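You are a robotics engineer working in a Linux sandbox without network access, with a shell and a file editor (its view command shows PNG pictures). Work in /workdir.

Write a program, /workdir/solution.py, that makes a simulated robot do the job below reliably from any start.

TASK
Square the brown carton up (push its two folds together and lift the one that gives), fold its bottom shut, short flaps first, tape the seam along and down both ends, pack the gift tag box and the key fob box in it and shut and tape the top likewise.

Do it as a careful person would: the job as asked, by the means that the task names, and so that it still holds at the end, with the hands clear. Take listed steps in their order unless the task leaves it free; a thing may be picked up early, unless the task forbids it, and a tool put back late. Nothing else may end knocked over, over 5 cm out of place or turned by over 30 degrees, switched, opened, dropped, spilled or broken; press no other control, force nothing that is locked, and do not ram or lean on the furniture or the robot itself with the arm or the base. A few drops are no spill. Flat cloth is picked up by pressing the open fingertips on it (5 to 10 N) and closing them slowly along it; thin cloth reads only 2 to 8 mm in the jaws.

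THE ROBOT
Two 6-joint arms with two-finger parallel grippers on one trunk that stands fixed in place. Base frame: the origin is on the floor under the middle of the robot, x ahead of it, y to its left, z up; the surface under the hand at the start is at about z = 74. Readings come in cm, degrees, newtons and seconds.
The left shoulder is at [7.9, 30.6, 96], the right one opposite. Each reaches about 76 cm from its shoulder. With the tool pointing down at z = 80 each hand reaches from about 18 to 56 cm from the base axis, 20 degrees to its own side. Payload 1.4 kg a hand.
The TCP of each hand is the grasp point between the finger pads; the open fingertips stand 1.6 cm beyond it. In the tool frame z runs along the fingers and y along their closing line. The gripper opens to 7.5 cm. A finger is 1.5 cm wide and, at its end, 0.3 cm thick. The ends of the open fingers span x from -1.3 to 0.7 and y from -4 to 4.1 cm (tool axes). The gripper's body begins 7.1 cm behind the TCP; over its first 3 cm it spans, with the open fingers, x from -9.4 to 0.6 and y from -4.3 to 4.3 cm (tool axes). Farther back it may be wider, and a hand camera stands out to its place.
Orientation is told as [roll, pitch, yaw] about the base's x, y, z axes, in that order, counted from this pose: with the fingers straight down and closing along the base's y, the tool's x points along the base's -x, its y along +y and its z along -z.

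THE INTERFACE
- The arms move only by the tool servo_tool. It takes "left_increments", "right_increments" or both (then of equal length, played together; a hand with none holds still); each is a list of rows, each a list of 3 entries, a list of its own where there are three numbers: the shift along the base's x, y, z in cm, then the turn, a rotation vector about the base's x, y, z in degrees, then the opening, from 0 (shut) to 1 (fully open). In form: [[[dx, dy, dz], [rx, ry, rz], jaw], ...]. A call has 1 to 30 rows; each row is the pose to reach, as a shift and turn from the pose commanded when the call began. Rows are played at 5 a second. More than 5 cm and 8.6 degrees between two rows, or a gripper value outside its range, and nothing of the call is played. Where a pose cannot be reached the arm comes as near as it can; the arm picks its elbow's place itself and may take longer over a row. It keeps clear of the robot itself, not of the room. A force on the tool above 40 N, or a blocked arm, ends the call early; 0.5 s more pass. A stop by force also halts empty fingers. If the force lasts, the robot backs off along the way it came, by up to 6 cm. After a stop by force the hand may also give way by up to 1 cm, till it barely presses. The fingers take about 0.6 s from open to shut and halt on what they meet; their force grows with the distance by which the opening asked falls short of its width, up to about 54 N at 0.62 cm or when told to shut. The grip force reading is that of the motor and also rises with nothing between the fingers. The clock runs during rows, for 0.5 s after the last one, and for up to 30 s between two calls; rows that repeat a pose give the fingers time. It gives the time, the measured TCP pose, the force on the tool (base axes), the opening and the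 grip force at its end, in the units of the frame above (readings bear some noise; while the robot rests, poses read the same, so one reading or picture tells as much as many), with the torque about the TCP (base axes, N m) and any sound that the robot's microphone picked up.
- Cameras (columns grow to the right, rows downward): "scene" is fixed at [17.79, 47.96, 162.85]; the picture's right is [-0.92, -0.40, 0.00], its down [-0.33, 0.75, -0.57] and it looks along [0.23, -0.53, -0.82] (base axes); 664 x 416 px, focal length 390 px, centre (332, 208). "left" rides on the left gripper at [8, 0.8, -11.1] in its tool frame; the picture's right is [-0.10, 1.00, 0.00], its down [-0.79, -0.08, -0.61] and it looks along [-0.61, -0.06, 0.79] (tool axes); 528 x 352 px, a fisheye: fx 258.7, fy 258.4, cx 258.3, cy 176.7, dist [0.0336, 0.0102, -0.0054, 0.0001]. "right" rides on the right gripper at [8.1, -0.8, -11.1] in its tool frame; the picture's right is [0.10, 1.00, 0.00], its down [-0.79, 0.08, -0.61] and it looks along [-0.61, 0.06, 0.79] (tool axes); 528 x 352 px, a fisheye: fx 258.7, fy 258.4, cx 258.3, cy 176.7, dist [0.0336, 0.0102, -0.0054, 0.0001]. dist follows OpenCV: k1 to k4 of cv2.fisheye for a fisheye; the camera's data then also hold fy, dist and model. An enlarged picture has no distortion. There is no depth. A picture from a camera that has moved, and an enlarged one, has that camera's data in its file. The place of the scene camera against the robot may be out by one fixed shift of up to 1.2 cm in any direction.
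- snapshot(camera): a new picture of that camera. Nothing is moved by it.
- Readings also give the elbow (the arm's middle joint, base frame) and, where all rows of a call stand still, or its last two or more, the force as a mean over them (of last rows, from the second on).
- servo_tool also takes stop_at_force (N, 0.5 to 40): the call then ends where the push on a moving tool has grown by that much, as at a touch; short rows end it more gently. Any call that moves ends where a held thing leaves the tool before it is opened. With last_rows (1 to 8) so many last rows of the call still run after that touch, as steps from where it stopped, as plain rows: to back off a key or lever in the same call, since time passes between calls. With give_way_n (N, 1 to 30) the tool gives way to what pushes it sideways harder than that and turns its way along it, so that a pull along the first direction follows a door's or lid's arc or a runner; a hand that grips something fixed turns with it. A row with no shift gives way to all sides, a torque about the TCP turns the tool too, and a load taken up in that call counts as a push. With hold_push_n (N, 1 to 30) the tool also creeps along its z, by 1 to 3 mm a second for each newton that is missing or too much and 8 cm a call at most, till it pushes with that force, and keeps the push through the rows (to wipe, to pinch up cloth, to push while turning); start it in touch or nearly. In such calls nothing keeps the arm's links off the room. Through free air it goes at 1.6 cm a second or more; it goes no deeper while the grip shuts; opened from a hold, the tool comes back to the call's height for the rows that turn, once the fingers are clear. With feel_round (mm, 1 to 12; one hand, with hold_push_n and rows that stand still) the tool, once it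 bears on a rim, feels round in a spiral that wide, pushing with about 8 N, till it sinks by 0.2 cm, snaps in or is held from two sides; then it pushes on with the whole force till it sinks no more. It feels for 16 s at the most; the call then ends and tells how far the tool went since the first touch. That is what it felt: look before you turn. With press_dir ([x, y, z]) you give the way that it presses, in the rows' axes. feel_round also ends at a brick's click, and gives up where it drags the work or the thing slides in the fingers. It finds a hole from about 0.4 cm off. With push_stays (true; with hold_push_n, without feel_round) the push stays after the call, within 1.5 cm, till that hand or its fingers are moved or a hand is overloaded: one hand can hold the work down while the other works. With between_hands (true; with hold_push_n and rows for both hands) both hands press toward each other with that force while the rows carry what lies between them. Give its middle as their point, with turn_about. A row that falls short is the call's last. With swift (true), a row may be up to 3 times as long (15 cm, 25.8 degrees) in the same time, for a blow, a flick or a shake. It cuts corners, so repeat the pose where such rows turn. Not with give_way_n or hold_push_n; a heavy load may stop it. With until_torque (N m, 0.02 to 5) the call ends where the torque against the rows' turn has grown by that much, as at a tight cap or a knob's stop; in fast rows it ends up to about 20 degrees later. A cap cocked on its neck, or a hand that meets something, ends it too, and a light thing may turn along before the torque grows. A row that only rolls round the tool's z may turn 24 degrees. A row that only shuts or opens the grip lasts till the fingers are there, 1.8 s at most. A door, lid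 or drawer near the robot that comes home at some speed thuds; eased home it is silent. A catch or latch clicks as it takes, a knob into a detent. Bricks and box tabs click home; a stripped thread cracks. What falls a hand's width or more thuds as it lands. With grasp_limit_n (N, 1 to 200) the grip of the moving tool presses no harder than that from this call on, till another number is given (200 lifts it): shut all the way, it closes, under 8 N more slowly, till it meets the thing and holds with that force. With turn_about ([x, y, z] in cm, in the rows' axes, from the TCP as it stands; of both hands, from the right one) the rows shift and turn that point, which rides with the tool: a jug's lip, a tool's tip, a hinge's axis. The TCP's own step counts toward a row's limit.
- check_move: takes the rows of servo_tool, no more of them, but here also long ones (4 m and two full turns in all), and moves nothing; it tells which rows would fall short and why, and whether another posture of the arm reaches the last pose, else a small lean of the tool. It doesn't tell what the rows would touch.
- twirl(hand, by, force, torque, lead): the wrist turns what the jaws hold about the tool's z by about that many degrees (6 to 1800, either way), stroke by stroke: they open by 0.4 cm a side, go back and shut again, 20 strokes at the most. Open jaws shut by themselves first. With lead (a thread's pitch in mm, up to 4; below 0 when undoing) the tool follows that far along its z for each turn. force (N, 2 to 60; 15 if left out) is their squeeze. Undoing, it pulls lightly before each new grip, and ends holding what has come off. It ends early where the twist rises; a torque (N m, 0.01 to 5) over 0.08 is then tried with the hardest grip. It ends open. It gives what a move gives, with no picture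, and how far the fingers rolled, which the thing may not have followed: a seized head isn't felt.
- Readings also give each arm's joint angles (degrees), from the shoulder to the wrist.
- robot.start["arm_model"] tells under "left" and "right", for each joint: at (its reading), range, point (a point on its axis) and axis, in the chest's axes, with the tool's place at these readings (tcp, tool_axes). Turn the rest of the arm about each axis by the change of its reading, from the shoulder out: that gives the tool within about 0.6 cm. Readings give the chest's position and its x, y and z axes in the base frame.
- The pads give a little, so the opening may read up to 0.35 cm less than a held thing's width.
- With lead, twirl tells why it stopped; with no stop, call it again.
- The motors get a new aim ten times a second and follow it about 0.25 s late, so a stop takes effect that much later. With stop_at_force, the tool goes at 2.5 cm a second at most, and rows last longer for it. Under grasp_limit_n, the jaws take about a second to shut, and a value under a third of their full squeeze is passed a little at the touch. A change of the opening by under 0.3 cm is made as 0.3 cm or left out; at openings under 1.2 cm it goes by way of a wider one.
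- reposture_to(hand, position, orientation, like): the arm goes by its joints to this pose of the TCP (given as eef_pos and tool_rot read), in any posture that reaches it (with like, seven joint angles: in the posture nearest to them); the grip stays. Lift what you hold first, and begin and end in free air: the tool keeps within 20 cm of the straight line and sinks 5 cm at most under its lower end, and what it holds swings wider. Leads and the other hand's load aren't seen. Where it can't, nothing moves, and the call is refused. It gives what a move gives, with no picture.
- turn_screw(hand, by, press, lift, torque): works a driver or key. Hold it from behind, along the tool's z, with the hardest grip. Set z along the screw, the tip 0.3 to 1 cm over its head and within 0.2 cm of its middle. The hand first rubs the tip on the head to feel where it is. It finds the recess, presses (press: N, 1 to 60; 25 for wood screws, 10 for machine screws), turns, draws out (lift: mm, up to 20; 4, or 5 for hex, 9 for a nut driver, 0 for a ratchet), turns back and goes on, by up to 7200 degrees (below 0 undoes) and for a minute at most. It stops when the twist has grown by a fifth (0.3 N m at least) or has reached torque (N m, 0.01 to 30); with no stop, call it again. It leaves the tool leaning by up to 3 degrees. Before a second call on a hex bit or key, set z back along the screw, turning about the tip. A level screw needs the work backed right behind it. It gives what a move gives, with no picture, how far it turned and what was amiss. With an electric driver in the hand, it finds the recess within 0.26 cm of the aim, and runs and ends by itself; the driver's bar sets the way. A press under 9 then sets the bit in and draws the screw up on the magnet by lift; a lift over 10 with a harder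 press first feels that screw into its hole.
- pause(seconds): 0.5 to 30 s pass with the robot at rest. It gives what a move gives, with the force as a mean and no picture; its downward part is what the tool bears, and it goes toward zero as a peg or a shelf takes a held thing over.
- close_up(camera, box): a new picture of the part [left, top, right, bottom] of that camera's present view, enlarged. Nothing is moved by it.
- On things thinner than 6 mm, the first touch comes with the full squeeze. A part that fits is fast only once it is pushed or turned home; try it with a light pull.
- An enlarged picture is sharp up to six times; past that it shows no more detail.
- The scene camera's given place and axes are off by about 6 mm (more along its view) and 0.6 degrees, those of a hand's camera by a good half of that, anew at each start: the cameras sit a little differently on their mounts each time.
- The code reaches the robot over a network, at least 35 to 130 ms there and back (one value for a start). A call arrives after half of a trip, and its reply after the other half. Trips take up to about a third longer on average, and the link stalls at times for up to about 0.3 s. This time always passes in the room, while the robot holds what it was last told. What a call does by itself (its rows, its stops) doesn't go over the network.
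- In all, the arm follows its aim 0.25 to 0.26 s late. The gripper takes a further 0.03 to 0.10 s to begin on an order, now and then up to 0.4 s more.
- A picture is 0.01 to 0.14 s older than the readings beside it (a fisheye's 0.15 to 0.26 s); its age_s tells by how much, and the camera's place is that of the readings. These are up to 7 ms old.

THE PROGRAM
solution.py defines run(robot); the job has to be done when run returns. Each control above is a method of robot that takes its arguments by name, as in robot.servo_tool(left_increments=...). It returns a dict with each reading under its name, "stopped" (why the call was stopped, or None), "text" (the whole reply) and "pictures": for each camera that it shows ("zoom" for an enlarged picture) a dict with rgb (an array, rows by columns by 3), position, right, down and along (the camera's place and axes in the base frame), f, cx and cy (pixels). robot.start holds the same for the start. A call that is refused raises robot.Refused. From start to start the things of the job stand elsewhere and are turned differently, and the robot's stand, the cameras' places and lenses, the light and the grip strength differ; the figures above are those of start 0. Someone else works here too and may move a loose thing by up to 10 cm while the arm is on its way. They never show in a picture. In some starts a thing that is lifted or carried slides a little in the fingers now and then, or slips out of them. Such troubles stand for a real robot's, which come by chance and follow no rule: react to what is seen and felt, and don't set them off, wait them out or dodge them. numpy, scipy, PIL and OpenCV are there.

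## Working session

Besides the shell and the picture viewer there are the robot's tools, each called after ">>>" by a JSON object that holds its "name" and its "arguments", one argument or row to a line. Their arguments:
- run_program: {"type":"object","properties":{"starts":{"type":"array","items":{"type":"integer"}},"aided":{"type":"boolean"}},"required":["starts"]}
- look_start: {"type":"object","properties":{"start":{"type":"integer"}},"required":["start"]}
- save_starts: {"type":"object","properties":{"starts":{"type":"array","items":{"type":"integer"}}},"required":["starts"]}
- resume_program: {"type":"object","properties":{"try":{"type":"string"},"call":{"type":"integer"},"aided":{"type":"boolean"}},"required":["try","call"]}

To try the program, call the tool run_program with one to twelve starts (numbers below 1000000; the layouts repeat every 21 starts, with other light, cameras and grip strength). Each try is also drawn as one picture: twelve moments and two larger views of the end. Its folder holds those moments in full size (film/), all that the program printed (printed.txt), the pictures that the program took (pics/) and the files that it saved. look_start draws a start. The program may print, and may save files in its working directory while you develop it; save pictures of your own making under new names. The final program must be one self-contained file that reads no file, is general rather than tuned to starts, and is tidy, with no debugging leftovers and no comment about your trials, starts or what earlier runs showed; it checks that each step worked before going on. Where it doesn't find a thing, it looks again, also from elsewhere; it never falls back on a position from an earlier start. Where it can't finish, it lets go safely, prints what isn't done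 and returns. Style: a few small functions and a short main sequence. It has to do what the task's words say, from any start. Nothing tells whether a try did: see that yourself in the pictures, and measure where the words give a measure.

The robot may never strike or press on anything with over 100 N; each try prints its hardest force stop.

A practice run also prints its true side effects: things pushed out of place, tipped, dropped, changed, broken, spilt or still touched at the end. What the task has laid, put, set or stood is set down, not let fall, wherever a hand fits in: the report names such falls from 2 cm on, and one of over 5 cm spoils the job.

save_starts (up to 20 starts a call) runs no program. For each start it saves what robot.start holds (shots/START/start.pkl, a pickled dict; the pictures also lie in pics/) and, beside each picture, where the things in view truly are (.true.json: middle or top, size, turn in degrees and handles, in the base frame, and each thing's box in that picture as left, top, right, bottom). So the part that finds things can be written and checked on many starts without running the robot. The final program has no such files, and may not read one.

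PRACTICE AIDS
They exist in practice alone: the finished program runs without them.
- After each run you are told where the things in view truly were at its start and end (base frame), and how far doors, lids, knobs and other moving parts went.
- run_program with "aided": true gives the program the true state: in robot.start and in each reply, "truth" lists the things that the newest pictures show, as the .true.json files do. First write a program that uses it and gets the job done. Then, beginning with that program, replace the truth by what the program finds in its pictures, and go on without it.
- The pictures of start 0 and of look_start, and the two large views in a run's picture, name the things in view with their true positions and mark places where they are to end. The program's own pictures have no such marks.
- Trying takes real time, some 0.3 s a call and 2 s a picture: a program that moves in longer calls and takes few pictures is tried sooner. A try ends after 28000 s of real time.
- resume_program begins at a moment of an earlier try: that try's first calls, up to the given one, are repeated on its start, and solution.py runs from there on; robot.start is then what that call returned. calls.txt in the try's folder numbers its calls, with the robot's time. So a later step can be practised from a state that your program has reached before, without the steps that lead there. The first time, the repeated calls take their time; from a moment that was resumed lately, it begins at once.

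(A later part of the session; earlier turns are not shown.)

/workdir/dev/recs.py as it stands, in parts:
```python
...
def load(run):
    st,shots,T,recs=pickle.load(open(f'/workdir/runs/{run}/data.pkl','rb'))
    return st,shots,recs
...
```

View /workdir/tmp/m1.png

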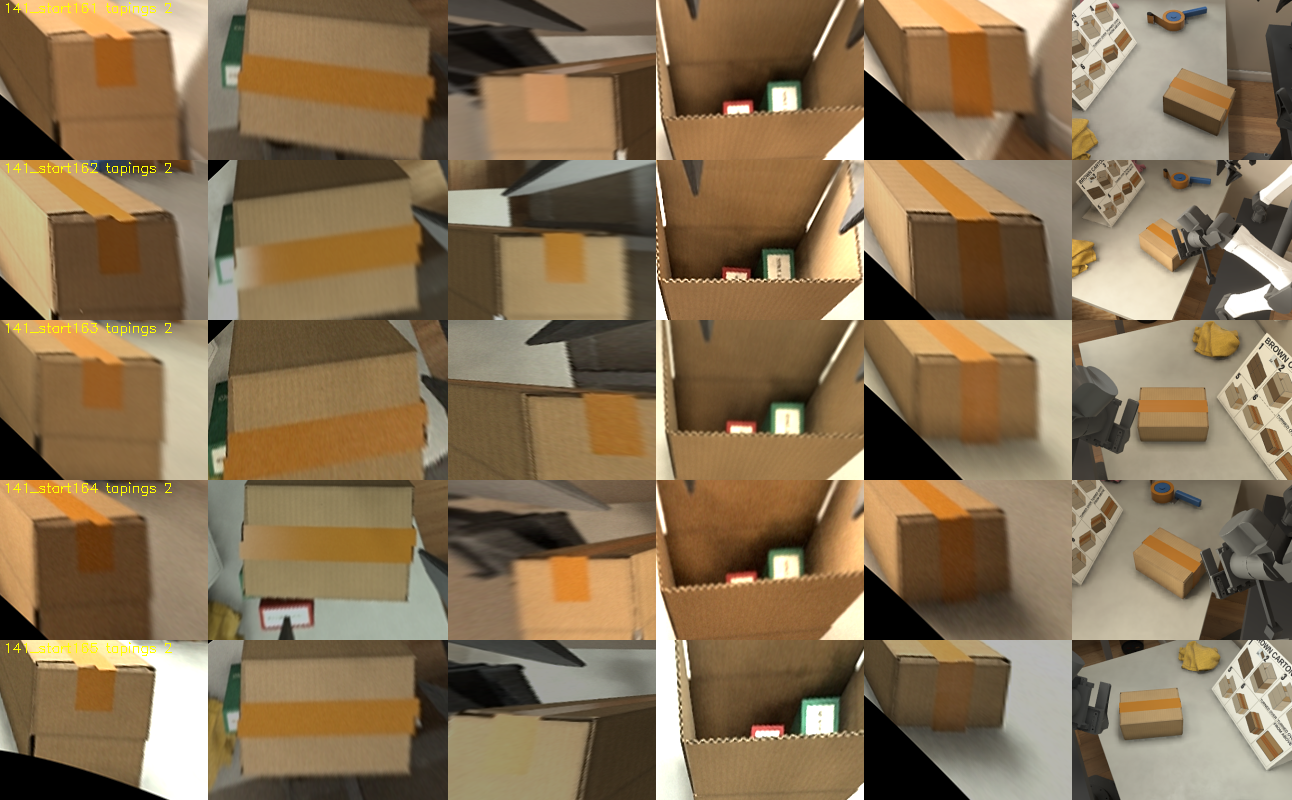

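View /workdir/tmp/m2.png

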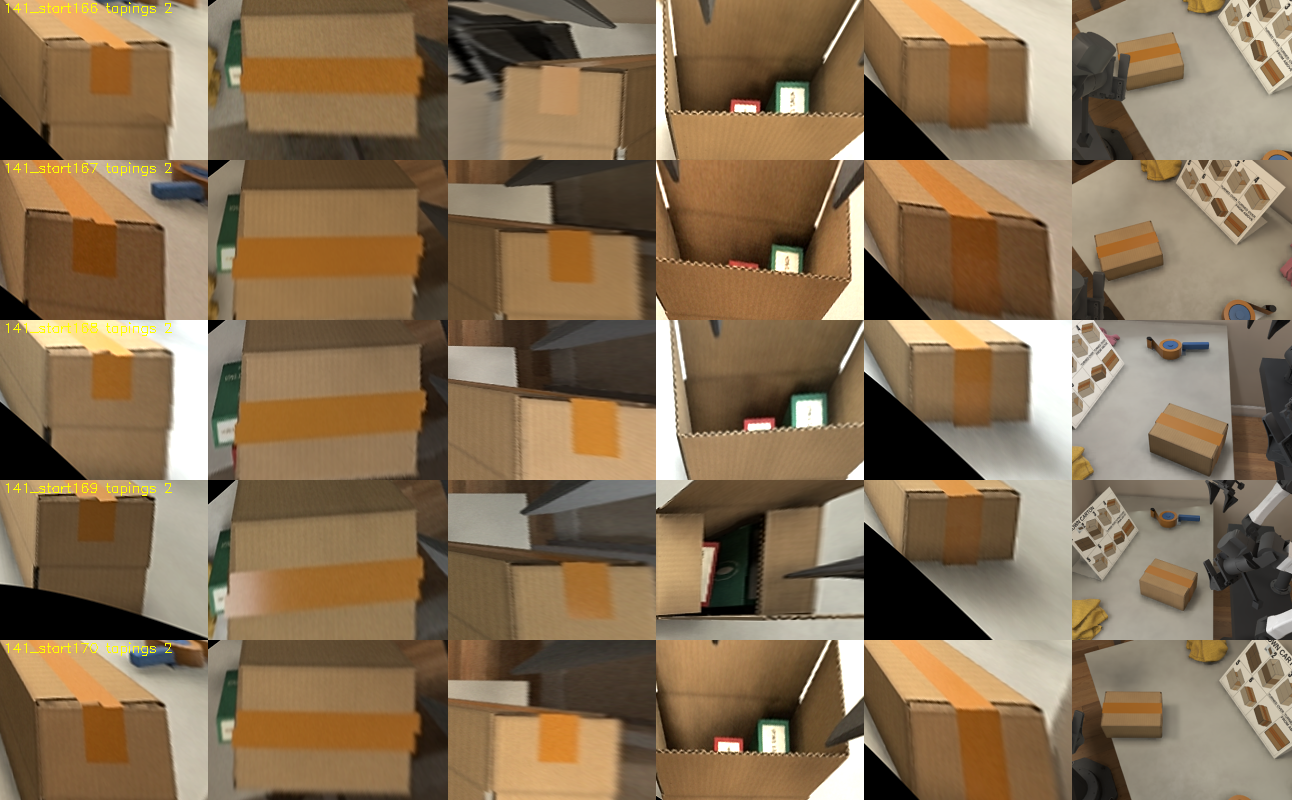

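>>> {"name": "run_program", "arguments": {
  "starts": [171,172,173,174,175,176,177,178,179,180]
}}

```text
start 171: the program ran to its end; ended at 1138 s after 618 calls; force stops 0; side effects: none; picture: runs/142_start171/film.png
truly, at the start (base frame, cm): brown carton middle [48.5, -6.5, 74.2], turned -76.0 degrees; gift tag box middle [51.5, 14.9, 77.7], turned 88.0 degrees; brown carton inside top [44.2, -7.5, 81.8], turned -76.0 degrees; key fob box middle [45.7, 25.8, 77.0], turned -95.0 degrees; brown carton front bottom flap middle [39.9, -8.6, 74.2], turned to 0.0 degrees (shut 90.0, open 0.0); brown carton left bottom flap middle [39.4, -5.1, 74.8], turned to 0.0 degrees (shut 90.0, open 0.0); brown carton back bottom flap middle [43.4, -23.2, 75.1], turned to 0.0 degrees (shut 90.0, open 0.0); brown carton left wall middle [47.7, -3.1, 74.8], turned to 2.0 degrees (shut 90.0, open 0.0); brown carton back wall middle [52.0, -21.1, 75.1], turned to 178.0 degrees (shut 90.0, open 0.0); brown carton left top flap middle [55.9, -1.1, 74.8], turned to 0.0 degrees (shut 90.0, open 0.0); brown carton front top flap middle [57.1, -4.4, 74.2], turned to 0.0 degrees (shut 90.0, open 0.0); brown carton back top flap middle [60.7, -19.0, 75.1], turned to 0.0 degrees (shut 90.0, open 0.0); blue tape gun middle [54.3, -45.0, 76.9], turned 16.0 degrees
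truly, at the end (base frame, cm): brown carton middle [42.3, -10.1, 79.2], turned 159.0 degrees; brown carton front top flap middle [43.6, -6.5, 84.3], turned to 90.2 degrees (shut 90.0, open 0.0); brown carton right top flap middle [38.0, -0.2, 83.6], turned to 95.0 degrees (shut 90.0, open 0.0); brown carton right wall middle [34.4, 1.1, 79.2], turned to 89.2 degrees (shut 90.0, open 0.0); brown carton back top flap middle [46.2, 0.8, 84.3], turned to 90.3 degrees (shut 90.0, open 0.0); brown carton left top flap middle [51.8, -5.5, 83.9], turned to 90.0 degrees (shut 90.0, open 0.0); brown carton back wall middle [47.5, 4.4, 79.2], turned to 90.8 degrees (shut 90.0, open 0.0)
truly, parts that move: brown carton front bottom flap turns from 90 (shut) to 0 (open) degrees: 0 at the start, -1.5 to 90.4 on the way, 90 at the end; brown carton left bottom flap turns from 90 (shut) to 0 (open) degrees: 0 at the start, 0 to 167.3 on the way, 89.7 at the end; brown carton back bottom flap turns from 90 (shut) to 0 (open) degrees: 0 at the start, -1.9 to 90.5 on the way, 90 at the end; brown carton left wall turns from 90 (shut) to 0 (open) degrees: 2 at the start, 2 to 135 on the way, 89.2 at the end; brown carton back wall turns from 90 (shut) to 0 (open) degrees: 178 at the start, 45 to 178 on the way, 90.8 at the end; brown carton left top flap turns from 90 (shut) to 0 (open) degrees: 0 at the start, 0 to 97.6 on the way, 90 at the end; brown carton front top flap turns from 90 (shut) to 0 (open) degrees: 0 at the start, -1.6 to 90.3 on the way, 90.2 at the end; brown carton back top flap turns from 90 (shut) to 0 (open) degrees: 0 at the start, -1.4 to 90.4 on the way, 90.3 at the end
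Trouble: the tape gun has slid in the fingers
Trouble: the brown carton may have been moved
Done.

start 172: the program ran to its end; ended at 1133 s after 611 calls; force stops 0; side effects: none; picture: runs/142_start172/film.png
truly, at the start (base frame, cm): brown carton middle [46.0, -15.9, 74.2], turned -81.0 degrees; gift tag box middle [52.9, 2.1, 77.7], turned -98.0 degrees; brown carton inside top [41.6, -16.5, 81.8], turned -81.0 degrees; key fob box middle [57.4, 15.0, 77.0], turned 171.0 degrees; brown carton front bottom flap middle [37.2, -17.2, 74.2], turned to 0.0 degrees (shut 90.0, open 0.0); brown carton left bottom flap middle [37.1, -13.7, 74.8], turned to 0.0 degrees (shut 90.0, open 0.0); brown carton back bottom flap middle [39.5, -32.0, 75.1], turned to 0.0 degrees (shut 90.0, open 0.0); brown carton left wall middle [45.5, -12.4, 74.8], turned to 2.0 degrees (shut 90.0, open 0.0); brown carton back wall middle [48.2, -30.7, 75.1], turned to 178.0 degrees (shut 90.0, open 0.0); brown carton left top flap middle [53.9, -11.1, 74.8], turned to 0.0 degrees (shut 90.0, open 0.0); brown carton front top flap middle [54.8, -14.5, 74.2], turned to 0.0 degrees (shut 90.0, open 0.0); brown carton back top flap middle [57.0, -29.3, 75.1], turned to 0.0 degrees (shut 90.0, open 0.0)
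truly, at the end (base frame, cm): brown carton middle [42.1, -9.7, 79.2], turned 160.0 degrees; brown carton front top flap middle [43.5, -6.1, 84.3], turned to 90.3 degrees (shut 90.0, open 0.0); brown carton right top flap middle [37.8, 0.1, 83.6], turned to 95.2 degrees (shut 90.0, open 0.0); brown carton right wall middle [34.2, 1.4, 79.2], turned to 89.2 degrees (shut 90.0, open 0.0); brown carton back top flap middle [46.0, 1.2, 84.3], turned to 90.3 degrees (shut 90.0, open 0.0); brown carton left top flap middle [51.6, -5.1, 83.9], turned to 90.0 degrees (shut 90.0, open 0.0); brown carton back wall middle [47.3, 4.8, 79.2], turned to 90.8 degrees (shut 90.0, open 0.0)
truly, parts that move: brown carton front bottom flap turns from 90 (shut) to 0 (open) degrees: 0 at the start, -0.3 to 90.4 on the way, 90 at the end; brown carton left bottom flap turns from 90 (shut) to 0 (open) degrees: 0 at the start, 0 to 167.2 on the way, 89.7 at the end; brown carton back bottom flap turns from 90 (shut) to 0 (open) degrees: 0 at the start, -1.6 to 90.5 on the way, 90 at the end; brown carton left wall turns from 90 (shut) to 0 (open) degrees: 2 at the start, 2 to 135 on the way, 89.2 at the end; brown carton back wall turns from 90 (shut) to 0 (open) degrees: 178 at the start, 45 to 178 on the way, 90.8 at the end; brown carton left top flap turns from 90 (shut) to 0 (open) degrees: 0 at the start, 0 to 98.6 on the way, 90 at the end; brown carton front top flap turns from 90 (shut) to 0 (open) degrees: 0 at the start, -1.3 to 90.4 on the way, 90.3 at the end; brown carton back top flap turns from 90 (shut) to 0 (open) degrees: 0 at the start, -0.7 to 90.3 on the way, 90.3 at the end
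Trouble: the key fob box may have been moved
Trouble: the key fob box may have been moved
Done.

start 173: the program ran to its end; ended at 546 s after 307 calls; force stops 0; side effects: none; picture: runs/142_start173/film.png
truly, at the start (base frame, cm): gift tag box middle [51.6, -2.6, 77.7], turned 21.0 degrees; brown carton inside top [52.7, -24.6, 81.8], turned -117.0 degrees; key fob box middle [54.5, 11.8, 77.0], turned -142.0 degrees; brown carton back bottom flap middle [42.0, -36.0, 75.1], turned to 0.0 degrees (shut 90.0, open 0.0); brown carton right bottom flap middle [40.8, -39.3, 74.4], turned to -0.0 degrees (shut 90.0, open 0.0); brown carton front bottom flap middle [48.8, -22.6, 74.2], turned to 0.0 degrees (shut 90.0, open 0.0); brown carton left bottom flap middle [50.7, -19.7, 74.8], turned to 0.0 degrees (shut 90.0, open 0.0); brown carton back wall middle [49.9, -40.0, 75.1], turned to 178.0 degrees (shut 90.0, open 0.0); brown carton right wall middle [48.4, -43.2, 74.4], turned to 2.0 degrees (shut 90.0, open 0.0); brown carton left wall middle [58.3, -23.5, 74.8], turned to 2.0 degrees (shut 90.0, open 0.0); brown carton back top flap middle [57.9, -44.0, 75.1], turned to 0.0 degrees (shut 90.0, open 0.0); brown carton front top flap middle [64.6, -30.6, 74.2], turned to 0.0 degrees (shut 90.0, open 0.0); brown carton left top flap middle [65.9, -27.3, 74.8], turned to 0.0 degrees (shut 90.0, open 0.0)
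truly, at the end (base frame, cm): brown carton middle [42.1, -9.2, 86.6], turned -17.0 degrees; gift tag box middle [60.4, 12.6, 77.7], turned 79.0 degrees; brown carton inside top [44.4, -1.8, 91.1], turned -17.0 degrees; key fob box middle [59.9, 21.5, 77.0], turned -102.0 degrees; brown carton front bottom flap middle [43.0, -6.2, 94.0], turned to 53.3 degrees (shut 90.0, open 0.0); brown carton left bottom flap middle [37.6, 0.1, 91.0], turned to 95.4 degrees (shut 90.0, open 0.0); brown carton back bottom flap middle [46.3, 2.4, 94.0], turned to 53.3 degrees (shut 90.0, open 0.0); brown carton left wall middle [34.0, 1.4, 86.6], turned to 87.5 degrees (shut 90.0, open 0.0); brown carton right bottom flap middle [51.8, -3.9, 91.0], turned to 94.9 degrees (shut 90.0, open 0.0); brown carton back wall middle [47.2, 5.3, 86.6], turned to 92.5 degrees (shut 90.0, open 0.0); brown carton front top flap middle [42.2, -9.1, 77.8], turned to 0.5 degrees (shut 90.0, open 0.0)
truly, parts that move: brown carton back bottom flap turns from 90 (shut) to 0 (open) degrees: 0 at the start, -1 to 90.5 on the way, 53.3 at the end; brown carton right bottom flap turns from 90 (shut) to 0 (open) degrees: -0 at the start, -0 to 166.9 on the way, 94.9 at the end; brown carton front bottom flap turns from 90 (shut) to 0 (open) degrees: 0 at the start, -0.4 to 90.4 on the way, 53.3 at the end; brown carton left bottom flap turns from 90 (shut) to 0 (open) degrees: 0 at the start, 0 to 167.2 on the way, 95.4 at the end; brown carton back wall turns from 90 (shut) to 0 (open) degrees: 178 at the start, 45 to 178 on the way, 92.5 at the end; brown carton right wall turns from 90 (shut) to 0 (open) degrees: 2 at the start, 2 to 135 on the way, 87.5 at the end; brown carton left wall turns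 from 90 (shut) to 0 (open) degrees: 2 at the start, 2 to 135 on the way, 87.5 at the end; brown carton back top flap turns from 90 (shut) to 0 (open) degrees: 0 at the start, -1 to 2.4 on the way, 1.2 at the end
Trouble: stopped in row 27 (right hand): the held thing left the tool; the commanded pose is now the measured one
Trouble: the tape gun isn't to be seen
Trouble: no hand can move the tape gun
Not done: taping the bottom, packing the boxes, folding the top shut, taping the top

start 174: the program ran to its end; ended at 1193 s after 616 calls; force stops 0; side effects: none; picture: runs/142_start174/film.png
truly, at the start (base frame, cm): brown carton middle [51.2, -11.2, 74.2], turned -90.0 degrees; gift tag box middle [60.7, 9.0, 77.7], turned -160.0 degrees; brown carton inside top [46.7, -11.2, 81.8], turned -90.0 degrees; key fob box middle [51.6, 20.3, 77.0], turned -180.0 degrees; brown carton back bottom flap middle [42.3, -26.2, 75.1], turned to 0.0 degrees (shut 90.0, open 0.0); blue tape gun middle [52.2, -50.2, 76.9], turned 0.0 degrees; brown carton back wall middle [51.2, -26.2, 75.1], turned to 178.0 degrees (shut 90.0, open 0.0)
truly, at the end (base frame, cm): brown carton middle [42.0, -10.8, 79.2], turned 160.0 degrees; brown carton front top flap middle [43.3, -7.2, 84.3], turned to 90.2 degrees (shut 90.0, open 0.0); brown carton right top flap middle [37.6, -1.0, 83.5], turned to 95.6 degrees (shut 90.0, open 0.0); brown carton right wall middle [34.0, 0.3, 79.2], turned to 89.3 degrees (shut 90.0, open 0.0); brown carton back top flap middle [45.8, 0.1, 84.3], turned to 90.3 degrees (shut 90.0, open 0.0); brown carton left top flap middle [51.4, -6.1, 83.9], turned to 90.0 degrees (shut 90.0, open 0.0); brown carton back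 wall middle [47.1, 3.7, 79.2], turned to 90.7 degrees (shut 90.0, open 0.0)
truly, parts that move: brown carton back bottom flap turns from 90 (shut) to 0 (open) degrees: 0 at the start, -2.4 to 90.5 on the way, 90 at the end; brown carton back wall turns from 90 (shut) to 0 (open) degrees: 178 at the start, 45 to 178 on the way, 90.7 at the end; brown carton front bottom flap turns from 90 (shut) to 0 (open) degrees: 0 at the start, -0.6 to 90.4 on the way, 90 at the end; brown carton left bottom flap turns from 90 (shut) to 0 (open) degrees: 0 at the start, 0 to 167.4 on the way, 89.7 at the end; brown carton right bottom flap turns from 90 (shut) to 0 (open) degrees: -0 at the start, -0 to 167.2 on the way, 92 at the end; brown carton left wall turns from 90 (shut) to 0 (open) degrees: 2 at the start, 2 to 135 on the way, 89.3 at the end; brown carton left top flap turns from 90 (shut) to 0 (open) degrees: 0 at the start, 0 to 94.6 on the way, 90 at the end; brown carton front top flap turns from 90 (shut) to 0 (open) degrees: 0 at the start, -1.3 to 90.3 on the way, 90.2 at the end
Trouble: the tape gun has slid in the fingers
Done.

start 175: the program ran to its end; ended at 1074 s after 581 calls; force stops 0; side effects: none; picture: runs/142_start175/film.png
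truly, at the start (base frame, cm): gift tag box middle [53.3, 11.4, 77.7], turned -111.0 degrees; brown carton inside top [49.1, -8.8, 81.8], turned -95.0 degrees; key fob box middle [44.0, 24.4, 77.0], turned 152.0 degrees; brown carton back bottom flap middle [43.5, -23.4, 75.1], turned to 0.0 degrees (shut 90.0, open 0.0); brown carton front bottom flap middle [44.7, -8.5, 74.2], turned to 0.0 degrees (shut 90.0, open 0.0); brown carton right bottom flap middle [43.6, -26.9, 74.4], turned to -0.0 degrees (shut 90.0, open 0.0); brown carton left bottom flap middle [45.4, -5.0, 74.8], turned to 0.0 degrees (shut 90.0, open 0.0); brown carton back wall middle [52.4, -24.1, 75.1], turned to 178.0 degrees (shut 90.0, open 0.0); brown carton right wall middle [52.1, -27.6, 74.4], turned to 2.0 degrees (shut 90.0, open 0.0); brown carton left wall middle [53.8, -5.7, 74.8], turned to 2.0 degrees (shut 90.0, open 0.0); brown carton back top flap middle [61.2, -24.8, 75.1], turned to 0.0 degrees (shut 90.0, open 0.0); brown carton front top flap middle [62.4, -9.9, 74.2], turned to 0.0 degrees (shut 90.0, open 0.0); brown carton right top flap middle [60.6, -28.3, 74.4], turned to -0.0 degrees (shut 90.0, open 0.0); brown carton left top flap middle [62.3, -6.3, 74.8], turned to 0.0 degrees (shut 90.0, open 0.0); blue tape gun middle [49.0, -44.9, 76.9], turned -18.0 degrees
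truly, at the end (base frame, cm): brown carton middle [42.1, -10.8, 79.2], turned 161.0 degrees; brown carton front top flap middle [43.3, -7.1, 84.3], turned to 90.2 degrees (shut 90.0, open 0.0); brown carton right top flap middle [37.4, -1.1, 83.6], turned to 95.2 degrees (shut 90.0, open 0.0); brown carton right wall middle [33.8, 0.1, 79.2], turned to 89.3 degrees (shut 90.0, open 0.0); brown carton back top flap middle [45.6, 0.3, 84.3], turned to 90.3 degrees (shut 90.0, open 0.0); brown carton left top flap middle [51.4, -5.8, 83.9], turned to 90.0 degrees (shut 90.0, open 0.0); brown carton back wall middle [46.8, 3.9, 79.2], turned to 90.7 degrees (shut 90.0, open 0.0)
truly, parts that move: brown carton back bottom flap turns from 90 (shut) to 0 (open) degrees: 0 at the start, -2.9 to 90.5 on the way, 90 at the end; brown carton front bottom flap turns from 90 (shut) to 0 (open) degrees: 0 at the start, -1 to 90.4 on the way, 90 at the end; brown carton right bottom flap turns from 90 (shut) to 0 (open) degrees: -0 at the start, -0 to 167.5 on the way, 91.4 at the end; brown carton left bottom flap turns from 90 (shut) to 0 (open) degrees: 0 at the start, 0 to 167.7 on the way, 89.7 at the end; brown carton back wall turns from 90 (shut) to 0 (open) degrees: 178 at the start, 45 to 178 on the way, 90.7 at the end; brown carton right wall turns from 90 (shut) to 0 (open) degrees: 2 at the start, 2 to 135 on the way, 89.3 at the end; brown carton left wall turns from 90 (shut) to 0 (open) degrees: 2 at the start, 2 to 135 on the way, 89.3 at the end; brown carton back top flap turns from 90 (shut) to 0 (open) degrees: 0 at the start, -1.8 to 90.4 on the way, 90.3 at the end
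Done.

start 176: the program ran to its end; ended at 1085 s after 574 calls; force stops 0; side effects: none; picture: runs/142_start176/film.png
truly, at the start (base frame, cm): brown carton middle [55.9, -33.8, 74.2], turned -107.0 degrees; gift tag box middle [62.0, -7.2, 77.7], turned -52.0 degrees; brown carton inside top [51.6, -32.5, 81.8], turned -107.0 degrees; key fob box middle [50.9, 6.1, 77.0], turned 172.0 degrees; brown carton right bottom flap middle [42.3, -49.0, 74.4], turned to -0.0 degrees (shut 90.0, open 0.0); brown carton back bottom flap middle [43.0, -45.5, 75.1], turned to 0.0 degrees (shut 90.0, open 0.0); brown carton back wall middle [51.4, -48.1, 75.1], turned to 178.0 degrees (shut 90.0, open 0.0); brown carton front bottom flap middle [47.4, -31.2, 74.2], turned to 0.0 degrees (shut 90.0, open 0.0); brown carton left bottom flap middle [48.8, -27.9, 74.8], turned to 0.0 degrees (shut 90.0, open 0.0)
truly, at the end (base frame, cm): brown carton middle [42.6, -9.9, 79.2], turned 160.0 degrees; brown carton front top flap middle [43.9, -6.3, 84.3], turned to 90.1 degrees (shut 90.0, open 0.0); brown carton right top flap middle [38.2, 0.0, 83.6], turned to 95.1 degrees (shut 90.0, open 0.0); brown carton right wall middle [34.6, 1.3, 79.2], turned to 89.2 degrees (shut 90.0, open 0.0); brown carton back top flap middle [46.4, 1.0, 84.3], turned to 90.3 degrees (shut 90.0, open 0.0); brown carton left top flap middle [52.0, -5.2, 83.9], turned to 90.0 degrees (shut 90.0, open 0.0); brown carton back wall middle [47.7, 4.6, 79.2], turned to 90.8 degrees (shut 90.0, open 0.0)
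truly, parts that move: brown carton right bottom flap turns from 90 (shut) to 0 (open) degrees: -0 at the start, -0 to 167.1 on the way, 91.8 at the end; brown carton back bottom flap turns from 90 (shut) to 0 (open) degrees: 0 at the start, -1.2 to 90.5 on the way, 90 at the end; brown carton back wall turns from 90 (shut) to 0 (open) degrees: 178 at the start, 45 to 178 on the way, 90.8 at the end; brown carton front bottom flap turns from 90 (shut) to 0 (open) degrees: 0 at the start, -1.1 to 90.4 on the way, 90 at the end; brown carton left bottom flap turns from 90 (shut) to 0 (open) degrees: 0 at the start, 0 to 167.2 on the way, 89.7 at the end; brown carton left wall turns from 90 (shut) to 0 (open) degrees: 2 at the start, 2 to 135 on the way, 89.2 at the end; brown carton back top flap turns from 90 (shut) to 0 (open) degrees: 0 at the start, -1 to 90.3 on the way, 90.3 at the end; brown carton front top flap turns from 90 (shut) to 0 (open) degrees: 0 at the start, -1.3 to 90.3 on the way, 90.1 at the end
Done.

start 177: the program ran to its end; ended at 1064 s after 561 calls; force stops 0; side effects: none; picture: runs/142_start177/film.png
truly, at the start (base frame, cm): brown carton middle [49.3, -11.2, 74.2], turned -78.0 degrees; gift tag box middle [54.9, 7.3, 77.7], turned 107.0 degrees; brown carton inside top [45.0, -12.1, 81.8], turned -78.0 degrees; key fob box middle [53.9, 21.0, 77.0], turned 62.0 degrees; brown carton back bottom flap middle [43.7, -27.7, 75.1], turned to 0.0 degrees (shut 90.0, open 0.0); blue tape gun middle [56.1, -53.0, 76.9], turned 0.0 degrees; brown carton back wall middle [52.4, -25.8, 75.1], turned to 178.0 degrees (shut 90.0, open 0.0)
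truly, at the end (base frame, cm): brown carton middle [42.4, -9.5, 79.2], turned 160.0 degrees; brown carton front top flap middle [43.7, -5.9, 84.3], turned to 90.2 degrees (shut 90.0, open 0.0); brown carton right top flap middle [37.9, 0.3, 83.6], turned to 95.1 degrees (shut 90.0, open 0.0); brown carton right wall middle [34.3, 1.5, 79.2], turned to 89.2 degrees (shut 90.0, open 0.0); brown carton back top flap middle [46.1, 1.4, 84.3], turned to 90.3 degrees (shut 90.0, open 0.0); brown carton left top flap middle [51.8, -4.8, 83.9], turned to 90.0 degrees (shut 90.0, open 0.0); brown carton back wall middle [47.4, 5.0, 79.2], turned to 90.8 degrees (shut 90.0, open 0.0)
truly, parts that move: brown carton back bottom flap turns from 90 (shut) to 0 (open) degrees: 0 at the start, -0.7 to 90.5 on the way, 90 at the end; brown carton back wall turns from 90 (shut) to 0 (open) degrees: 178 at the start, 45 to 178 on the way, 90.8 at the end; brown carton front bottom flap turns from 90 (shut) to 0 (open) degrees: 0 at the start, -1.6 to 90.4 on the way, 90 at the end; brown carton left bottom flap turns from 90 (shut) to 0 (open) degrees: 0 at the start, 0 to 167 on the way, 89.7 at the end; brown carton right bottom flap turns from 90 (shut) to 0 (open) degrees: -0 at the start, -0 to 167.1 on the way, 91.9 at the end; brown carton left wall turns from 90 (shut) to 0 (open) degrees: 2 at the start, 2 to 135 on the way, 89.2 at the end; brown carton left top flap turns from 90 (shut) to 0 (open) degrees: 0 at the start, 0 to 100.1 on the way, 90 at the end; brown carton front top flap turns from 90 (shut) to 0 (open) degrees: 0 at the start, -0.9 to 90.3 on the way, 90.2 at the end
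Done.

start 178: the program ran to its end; ended at 1068 s after 566 calls; force stops 0; side effects: none; picture: runs/142_start178/film.png
truly, at the start (base frame, cm): brown carton middle [45.4, -6.0, 74.2], turned -45.0 degrees; gift tag box middle [55.5, 14.9, 77.7], turned -72.0 degrees; brown carton inside top [42.3, -9.1, 81.8], turned -45.0 degrees; key fob box middle [39.4, 26.7, 77.0], turned 91.0 degrees; blue tape gun middle [52.8, -47.3, 76.9], turned 2.0 degrees; brown carton back bottom flap middle [49.7, -22.9, 75.1], turned to 0.0 degrees (shut 90.0, open 0.0); brown carton front bottom flap middle [39.1, -12.2, 74.2], turned to 0.0 degrees (shut 90.0, open 0.0)
truly, at the end (base frame, cm): brown carton middle [41.9, -9.3, 79.2], turned 160.0 degrees; brown carton front top flap middle [43.3, -5.7, 84.3], turned to 90.2 degrees (shut 90.0, open 0.0); brown carton right top flap middle [37.6, 0.5, 83.6], turned to 95.2 degrees (shut 90.0, open 0.0); brown carton right wall middle [34.0, 1.8, 79.2], turned to 89.2 degrees (shut 90.0, open 0.0); brown carton back top flap middle [45.8, 1.6, 84.3], turned to 90.3 degrees (shut 90.0, open 0.0); brown carton left top flap middle [51.4, -4.7, 83.9], turned to 90.0 degrees (shut 90.0, open 0.0); brown carton back wall middle [47.1, 5.2, 79.2], turned to 90.8 degrees (shut 90.0, open 0.0)
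truly, parts that move: brown carton back bottom flap turns from 90 (shut) to 0 (open) degrees: 0 at the start, -2.3 to 90.4 on the way, 90 at the end; brown carton front bottom flap turns from 90 (shut) to 0 (open) degrees: 0 at the start, 0 to 90.5 on the way, 90 at the end; brown carton left bottom flap turns from 90 (shut) to 0 (open) degrees: 0 at the start, 0 to 167.8 on the way, 89.7 at the end; brown carton left wall turns from 90 (shut) to 0 (open) degrees: 2 at the start, 2 to 135 on the way, 89.2 at the end; brown carton left top flap turns from 90 (shut) to 0 (open) degrees: 0 at the start, 0 to 93.8 on the way, 90 at the end; brown carton front top flap turns from 90 (shut) to 0 (open) degrees: 0 at the start, -0.8 to 90.3 on the way, 90.2 at the end; brown carton back top flap turns from 90 (shut) to 0 (open) degrees: 0 at the start, -1.2 to 90.3 on the way, 90.3 at the end; brown carton back wall turns from 90 (shut) to 0 (open) degrees: 178 at the start, 45 to 178 on the way, 90.8 at the end
Trouble: left hand out of reach, approached as far as the arm can: row 1 (row 1: the arm can't take that pose from this posture; short by 0.0 cm and 4.0 degrees)
Done.

start 179: the program ran to its end; ended at 1072 s after 567 calls; force stops 0; side effects: none; picture: runs/142_start179/film.png
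truly, at the start (base frame, cm): brown carton middle [45.8, -21.6, 74.2], turned -86.0 degrees; gift tag box middle [51.4, -4.2, 77.7], turned -108.0 degrees; brown carton inside top [41.4, -21.9, 81.8], turned -86.0 degrees; key fob box middle [52.7, 10.5, 77.0], turned 145.0 degrees; brown carton left bottom flap middle [37.1, -18.7, 74.8], turned to 0.0 degrees (shut 90.0, open 0.0); brown carton front bottom flap middle [37.0, -22.2, 74.2], turned to 0.0 degrees (shut 90.0, open 0.0); brown carton back bottom flap middle [38.0, -37.2, 75.1], turned to 0.0 degrees (shut 90.0, open 0.0); brown carton left wall middle [45.6, -18.1, 74.8], turned to 2.0 degrees (shut 90.0, open 0.0); brown carton back wall middle [46.9, -36.5, 75.1], turned to 178.0 degrees (shut 90.0, open 0.0); brown carton left top flap middle [54.0, -17.5, 74.8], turned to 0.0 degrees (shut 90.0, open 0.0); brown carton front top flap middle [54.7, -21.0, 74.2], turned to 0.0 degrees (shut 90.0, open 0.0); brown carton back top flap middle [55.7, -35.9, 75.1], turned to 0.0 degrees (shut 90.0, open 0.0)
truly, at the end (base frame, cm): brown carton middle [42.1, -10.1, 79.2], turned 159.0 degrees; brown carton front top flap middle [43.5, -6.5, 84.3], turned to 90.2 degrees (shut 90.0, open 0.0); brown carton right top flap middle [37.9, -0.2, 83.6], turned to 95.2 degrees (shut 90.0, open 0.0); brown carton right wall middle [34.4, 1.2, 79.2], turned to 89.2 degrees (shut 90.0, open 0.0); brown carton back top flap middle [46.1, 0.8, 84.3], turned to 90.3 degrees (shut 90.0, open 0.0); brown carton back wall middle [47.5, 4.3, 79.2], turned to 90.8 degrees (shut 90.0, open 0.0)
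truly, parts that move: brown carton left bottom flap turns from 90 (shut) to 0 (open) degrees: 0 at the start, 0 to 167.8 on the way, 89.7 at the end; brown carton front bottom flap turns from 90 (shut) to 0 (open) degrees: 0 at the start, -0.3 to 90.4 on the way, 90 at the end; brown carton back bottom flap turns from 90 (shut) to 0 (open) degrees: 0 at the start, -2.3 to 90.5 on the way, 90 at the end; brown carton left wall turns from 90 (shut) to 0 (open) degrees: 2 at the start, 2 to 135 on the way, 89.2 at the end; brown carton back wall turns from 90 (shut) to 0 (open) degrees: 178 at the start, 45 to 178 on the way, 90.8 at the end; brown carton left top flap turns from 90 (shut) to 0 (open) degrees: 0 at the start, 0 to 97 on the way, 90 at the end; brown carton front top flap turns from 90 (shut) to 0 (open) degrees: 0 at the start, -1.6 to 90.3 on the way, 90.2 at the end; brown carton back top flap turns from 90 (shut) to 0 (open) degrees: 0 at the start, -0.9 to 90.3 on the way, 90.3 at the end
Done.

start 180: the program ran to its end; ended at 1145 s after 613 calls; force stops 0; side effects: none; picture: runs/142_start180/film.png
truly, at the start (base frame, cm): brown carton middle [47.9, -15.3, 74.2], turned -79.0 degrees; gift tag box middle [63.3, -0.5, 77.7], turned 82.0 degrees; brown carton inside top [43.6, -16.1, 81.8], turned -79.0 degrees; key fob box middle [51.3, 10.9, 77.0], turned -20.0 degrees; brown carton left bottom flap middle [38.9, -13.4, 74.8], turned to 0.0 degrees (shut 90.0, open 0.0); brown carton front bottom flap middle [39.2, -17.0, 74.2], turned to 0.0 degrees (shut 90.0, open 0.0); brown carton left wall middle [47.3, -11.8, 74.8], turned to 2.0 degrees (shut 90.0, open 0.0); brown carton back bottom flap middle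 [42.0, -31.7, 75.1], turned to 0.0 degrees (shut 90.0, open 0.0); brown carton back wall middle [50.7, -30.0, 75.1], turned to 178.0 degrees (shut 90.0, open 0.0); brown carton left top flap middle [55.6, -10.3, 74.8], turned to 0.0 degrees (shut 90.0, open 0.0); brown carton front top flap middle [56.7, -13.6, 74.2], turned to 0.0 degrees (shut 90.0, open 0.0); brown carton back top flap middle [59.5, -28.4, 75.1], turned to 0.0 degrees (shut 90.0, open 0.0)
truly, at the end (base frame, cm): brown carton middle [42.4, -9.8, 79.2], turned 160.0 degrees; brown carton front top flap middle [43.6, -6.3, 84.3], turned to 90.2 degrees (shut 90.0, open 0.0); brown carton right top flap middle [37.9, 0.0, 83.6], turned to 95.1 degrees (shut 90.0, open 0.0); brown carton right wall middle [34.3, 1.2, 79.2], turned to 89.2 degrees (shut 90.0, open 0.0); brown carton back top flap middle [46.1, 1.1, 84.3], turned to 90.3 degrees (shut 90.0, open 0.0); brown carton left top flap middle [51.8, -5.1, 83.9], turned to 90.0 degrees (shut 90.0, open 0.0); brown carton back wall middle [47.4, 4.7, 79.2], turned to 90.8 degrees (shut 90.0, open 0.0)
truly, parts that move: brown carton left bottom flap turns from 90 (shut) to 0 (open) degrees: 0 at the start, 0 to 167.3 on the way, 89.7 at the end; brown carton front bottom flap turns from 90 (shut) to 0 (open) degrees: 0 at the start, -0.6 to 90.4 on the way, 90 at the end; brown carton left wall turns from 90 (shut) to 0 (open) degrees: 2 at the start, 2 to 135 on the way, 89.2 at the end; brown carton back bottom flap turns from 90 (shut) to 0 (open) degrees: 0 at the start, -1.5 to 90.5 on the way, 90 at the end; brown carton back wall turns from 90 (shut) to 0 (open) degrees: 178 at the start, 45 to 178 on the way, 90.8 at the end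; brown carton left top flap turns from 90 (shut) to 0 (open) degrees: 0 at the start, 0 to 97.3 on the way, 90 at the end; brown carton front top flap turns from 90 (shut) to 0 (open) degrees: 0 at the start, -0.8 to 90.3 on the way, 90.2 at the end; brown carton back top flap turns from 90 (shut) to 0 (open) degrees: 0 at the start, -1.6 to 90.3 on the way, 90.3 at the end
Trouble: the brown carton may have been moved
Trouble: the gift tag box isn't in the fingers
Done.
```

```bash
cd /workdir; tail -52 runs/142_start173/calls.txt | tr '\n' ';'; echo; ls runs/142_start173/film; python3 - <<'E'
import glob,cv2,numpy as np,json
F=[f for f in sorted(glob.glob('runs/142_start173/pics/*.png'),key=lambda f:int(f.split('/')[-1].split('_')[0]))][-12:]
ims=[]
for f in F:
    im=cv2.imread(f); j=json.load(open(f[:-3]+'json')); cv2.putText(im,f.split('/')[-1]+str(np.round(j['position'])),(3,18),0,.6,(0,255,255),2); ims.append(cv2.resize(im,(440,293)))
cv2.imwrite('tmp/m.png',np.vstack([np.hstack(ims[i:i+3]) for i in range(0,12,3)]))
E
```

```text
256 447.6 s pause;257 450.1 s servo_tool;258 454.7 s servo_tool;259 456.5 s servo_tool;260 457.7 s servo_tool;261 459.6 s servo_tool;262 460.7 s pause;263 460.8 s snapshot;264 462.1 s servo_tool;265 463.1 s pause;266 463.2 s snapshot;267 465.0 s servo_tool;268 466.4 s servo_tool;269 467.5 s pause;270 467.6 s snapshot;271 468.9 s pause;272 468.9 s snapshot;273 475.8 s servo_tool;274 476.9 s servo_tool;275 478.0 s pause;276 478.1 s snapshot;277 481.8 s servo_tool;278 482.9 s pause;279 483.0 s snapshot;280 485.9 s servo_tool;281 487.7 s servo_tool;282 488.8 s pause;283 488.9 s snapshot;284 491.0 s servo_tool;285 500.0 s servo_tool;286 500.8 s reposture_to;287 502.6 s servo_tool;288 503.4 s reposture_to;289 505.0 s servo_tool;290 507.7 s servo_tool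;291 508.8 s pause;292 508.9 s snapshot;293 513.1 s servo_tool;294 514.1 s pause;295 514.2 s snapshot;296 519.7 s servo_tool;297 520.8 s pause;298 521.0 s snapshot;299 528.3 s servo_tool;300 529.4 s pause;301 529.4 s snapshot;302 536.6 s servo_tool;303 538.2 s servo_tool;304 540.6 s servo_tool;305 543.1 s servo_tool;306 544.7 s servo_tool;307 546.3 s servo_tool;
00_0s.png
01_23s.png
02_50s.png
03_75s.png
04_101s.png
05_135s.png
06_173s.png
07_219s.png
08_276s.png
09_356s.png
10_448s.png
11_546s.png
```

View /workdir/runs/142_start173/film.png

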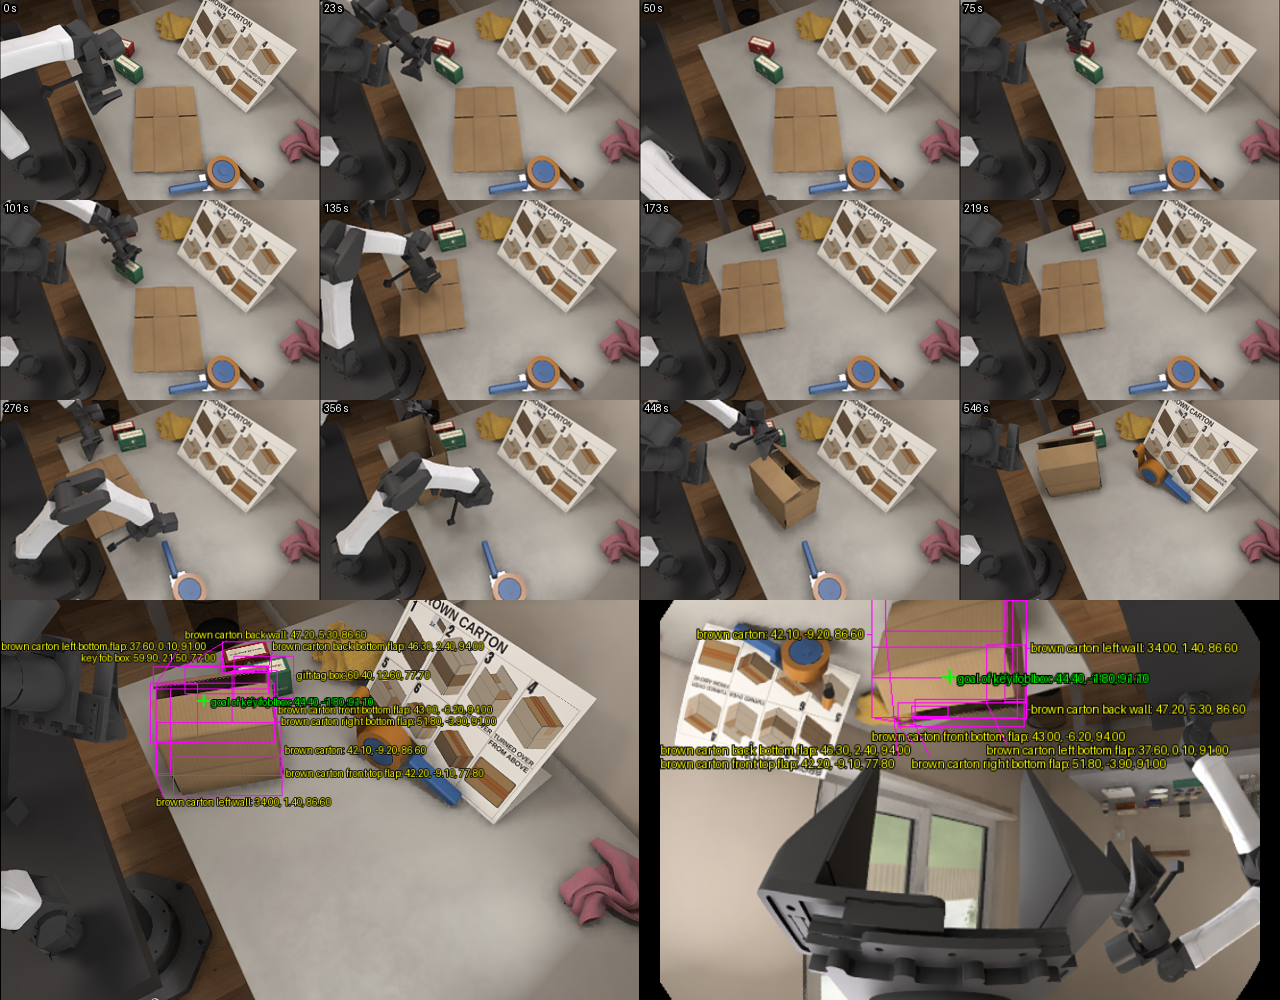

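View /workdir/tmp/m.png

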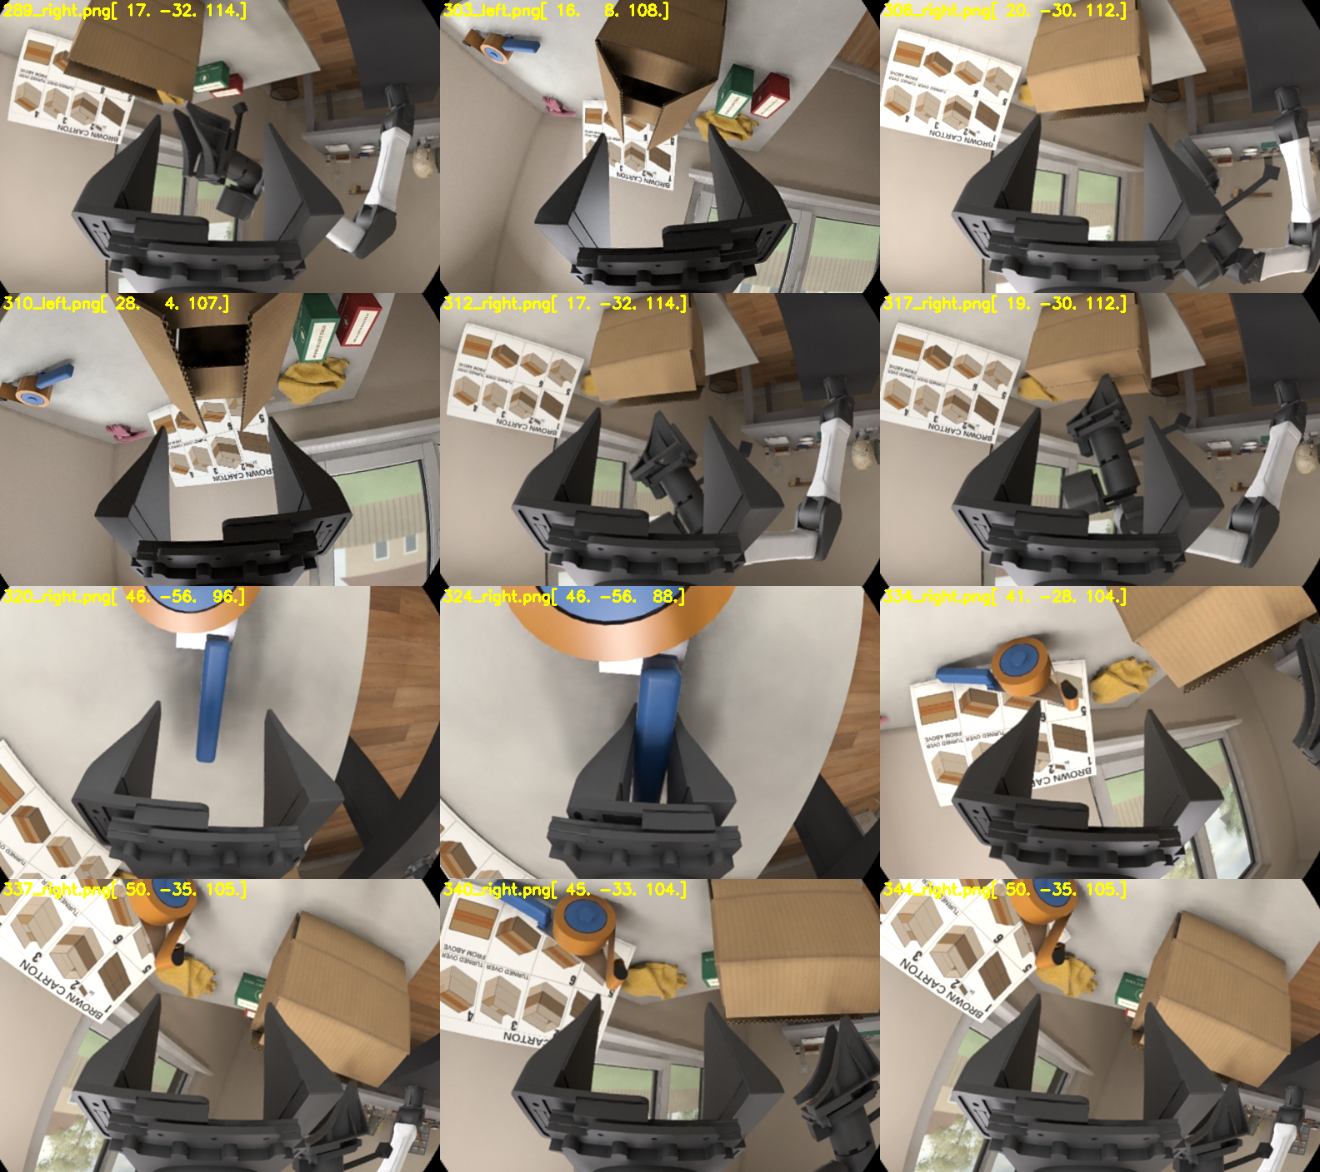

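>>> {"name": "save_starts", "arguments": {
  "starts": [173]
}}

```text
shots/173: start.pkl, pics/000_scene.true.json, pics/000_right.true.json, pics/000_left.true.json
```

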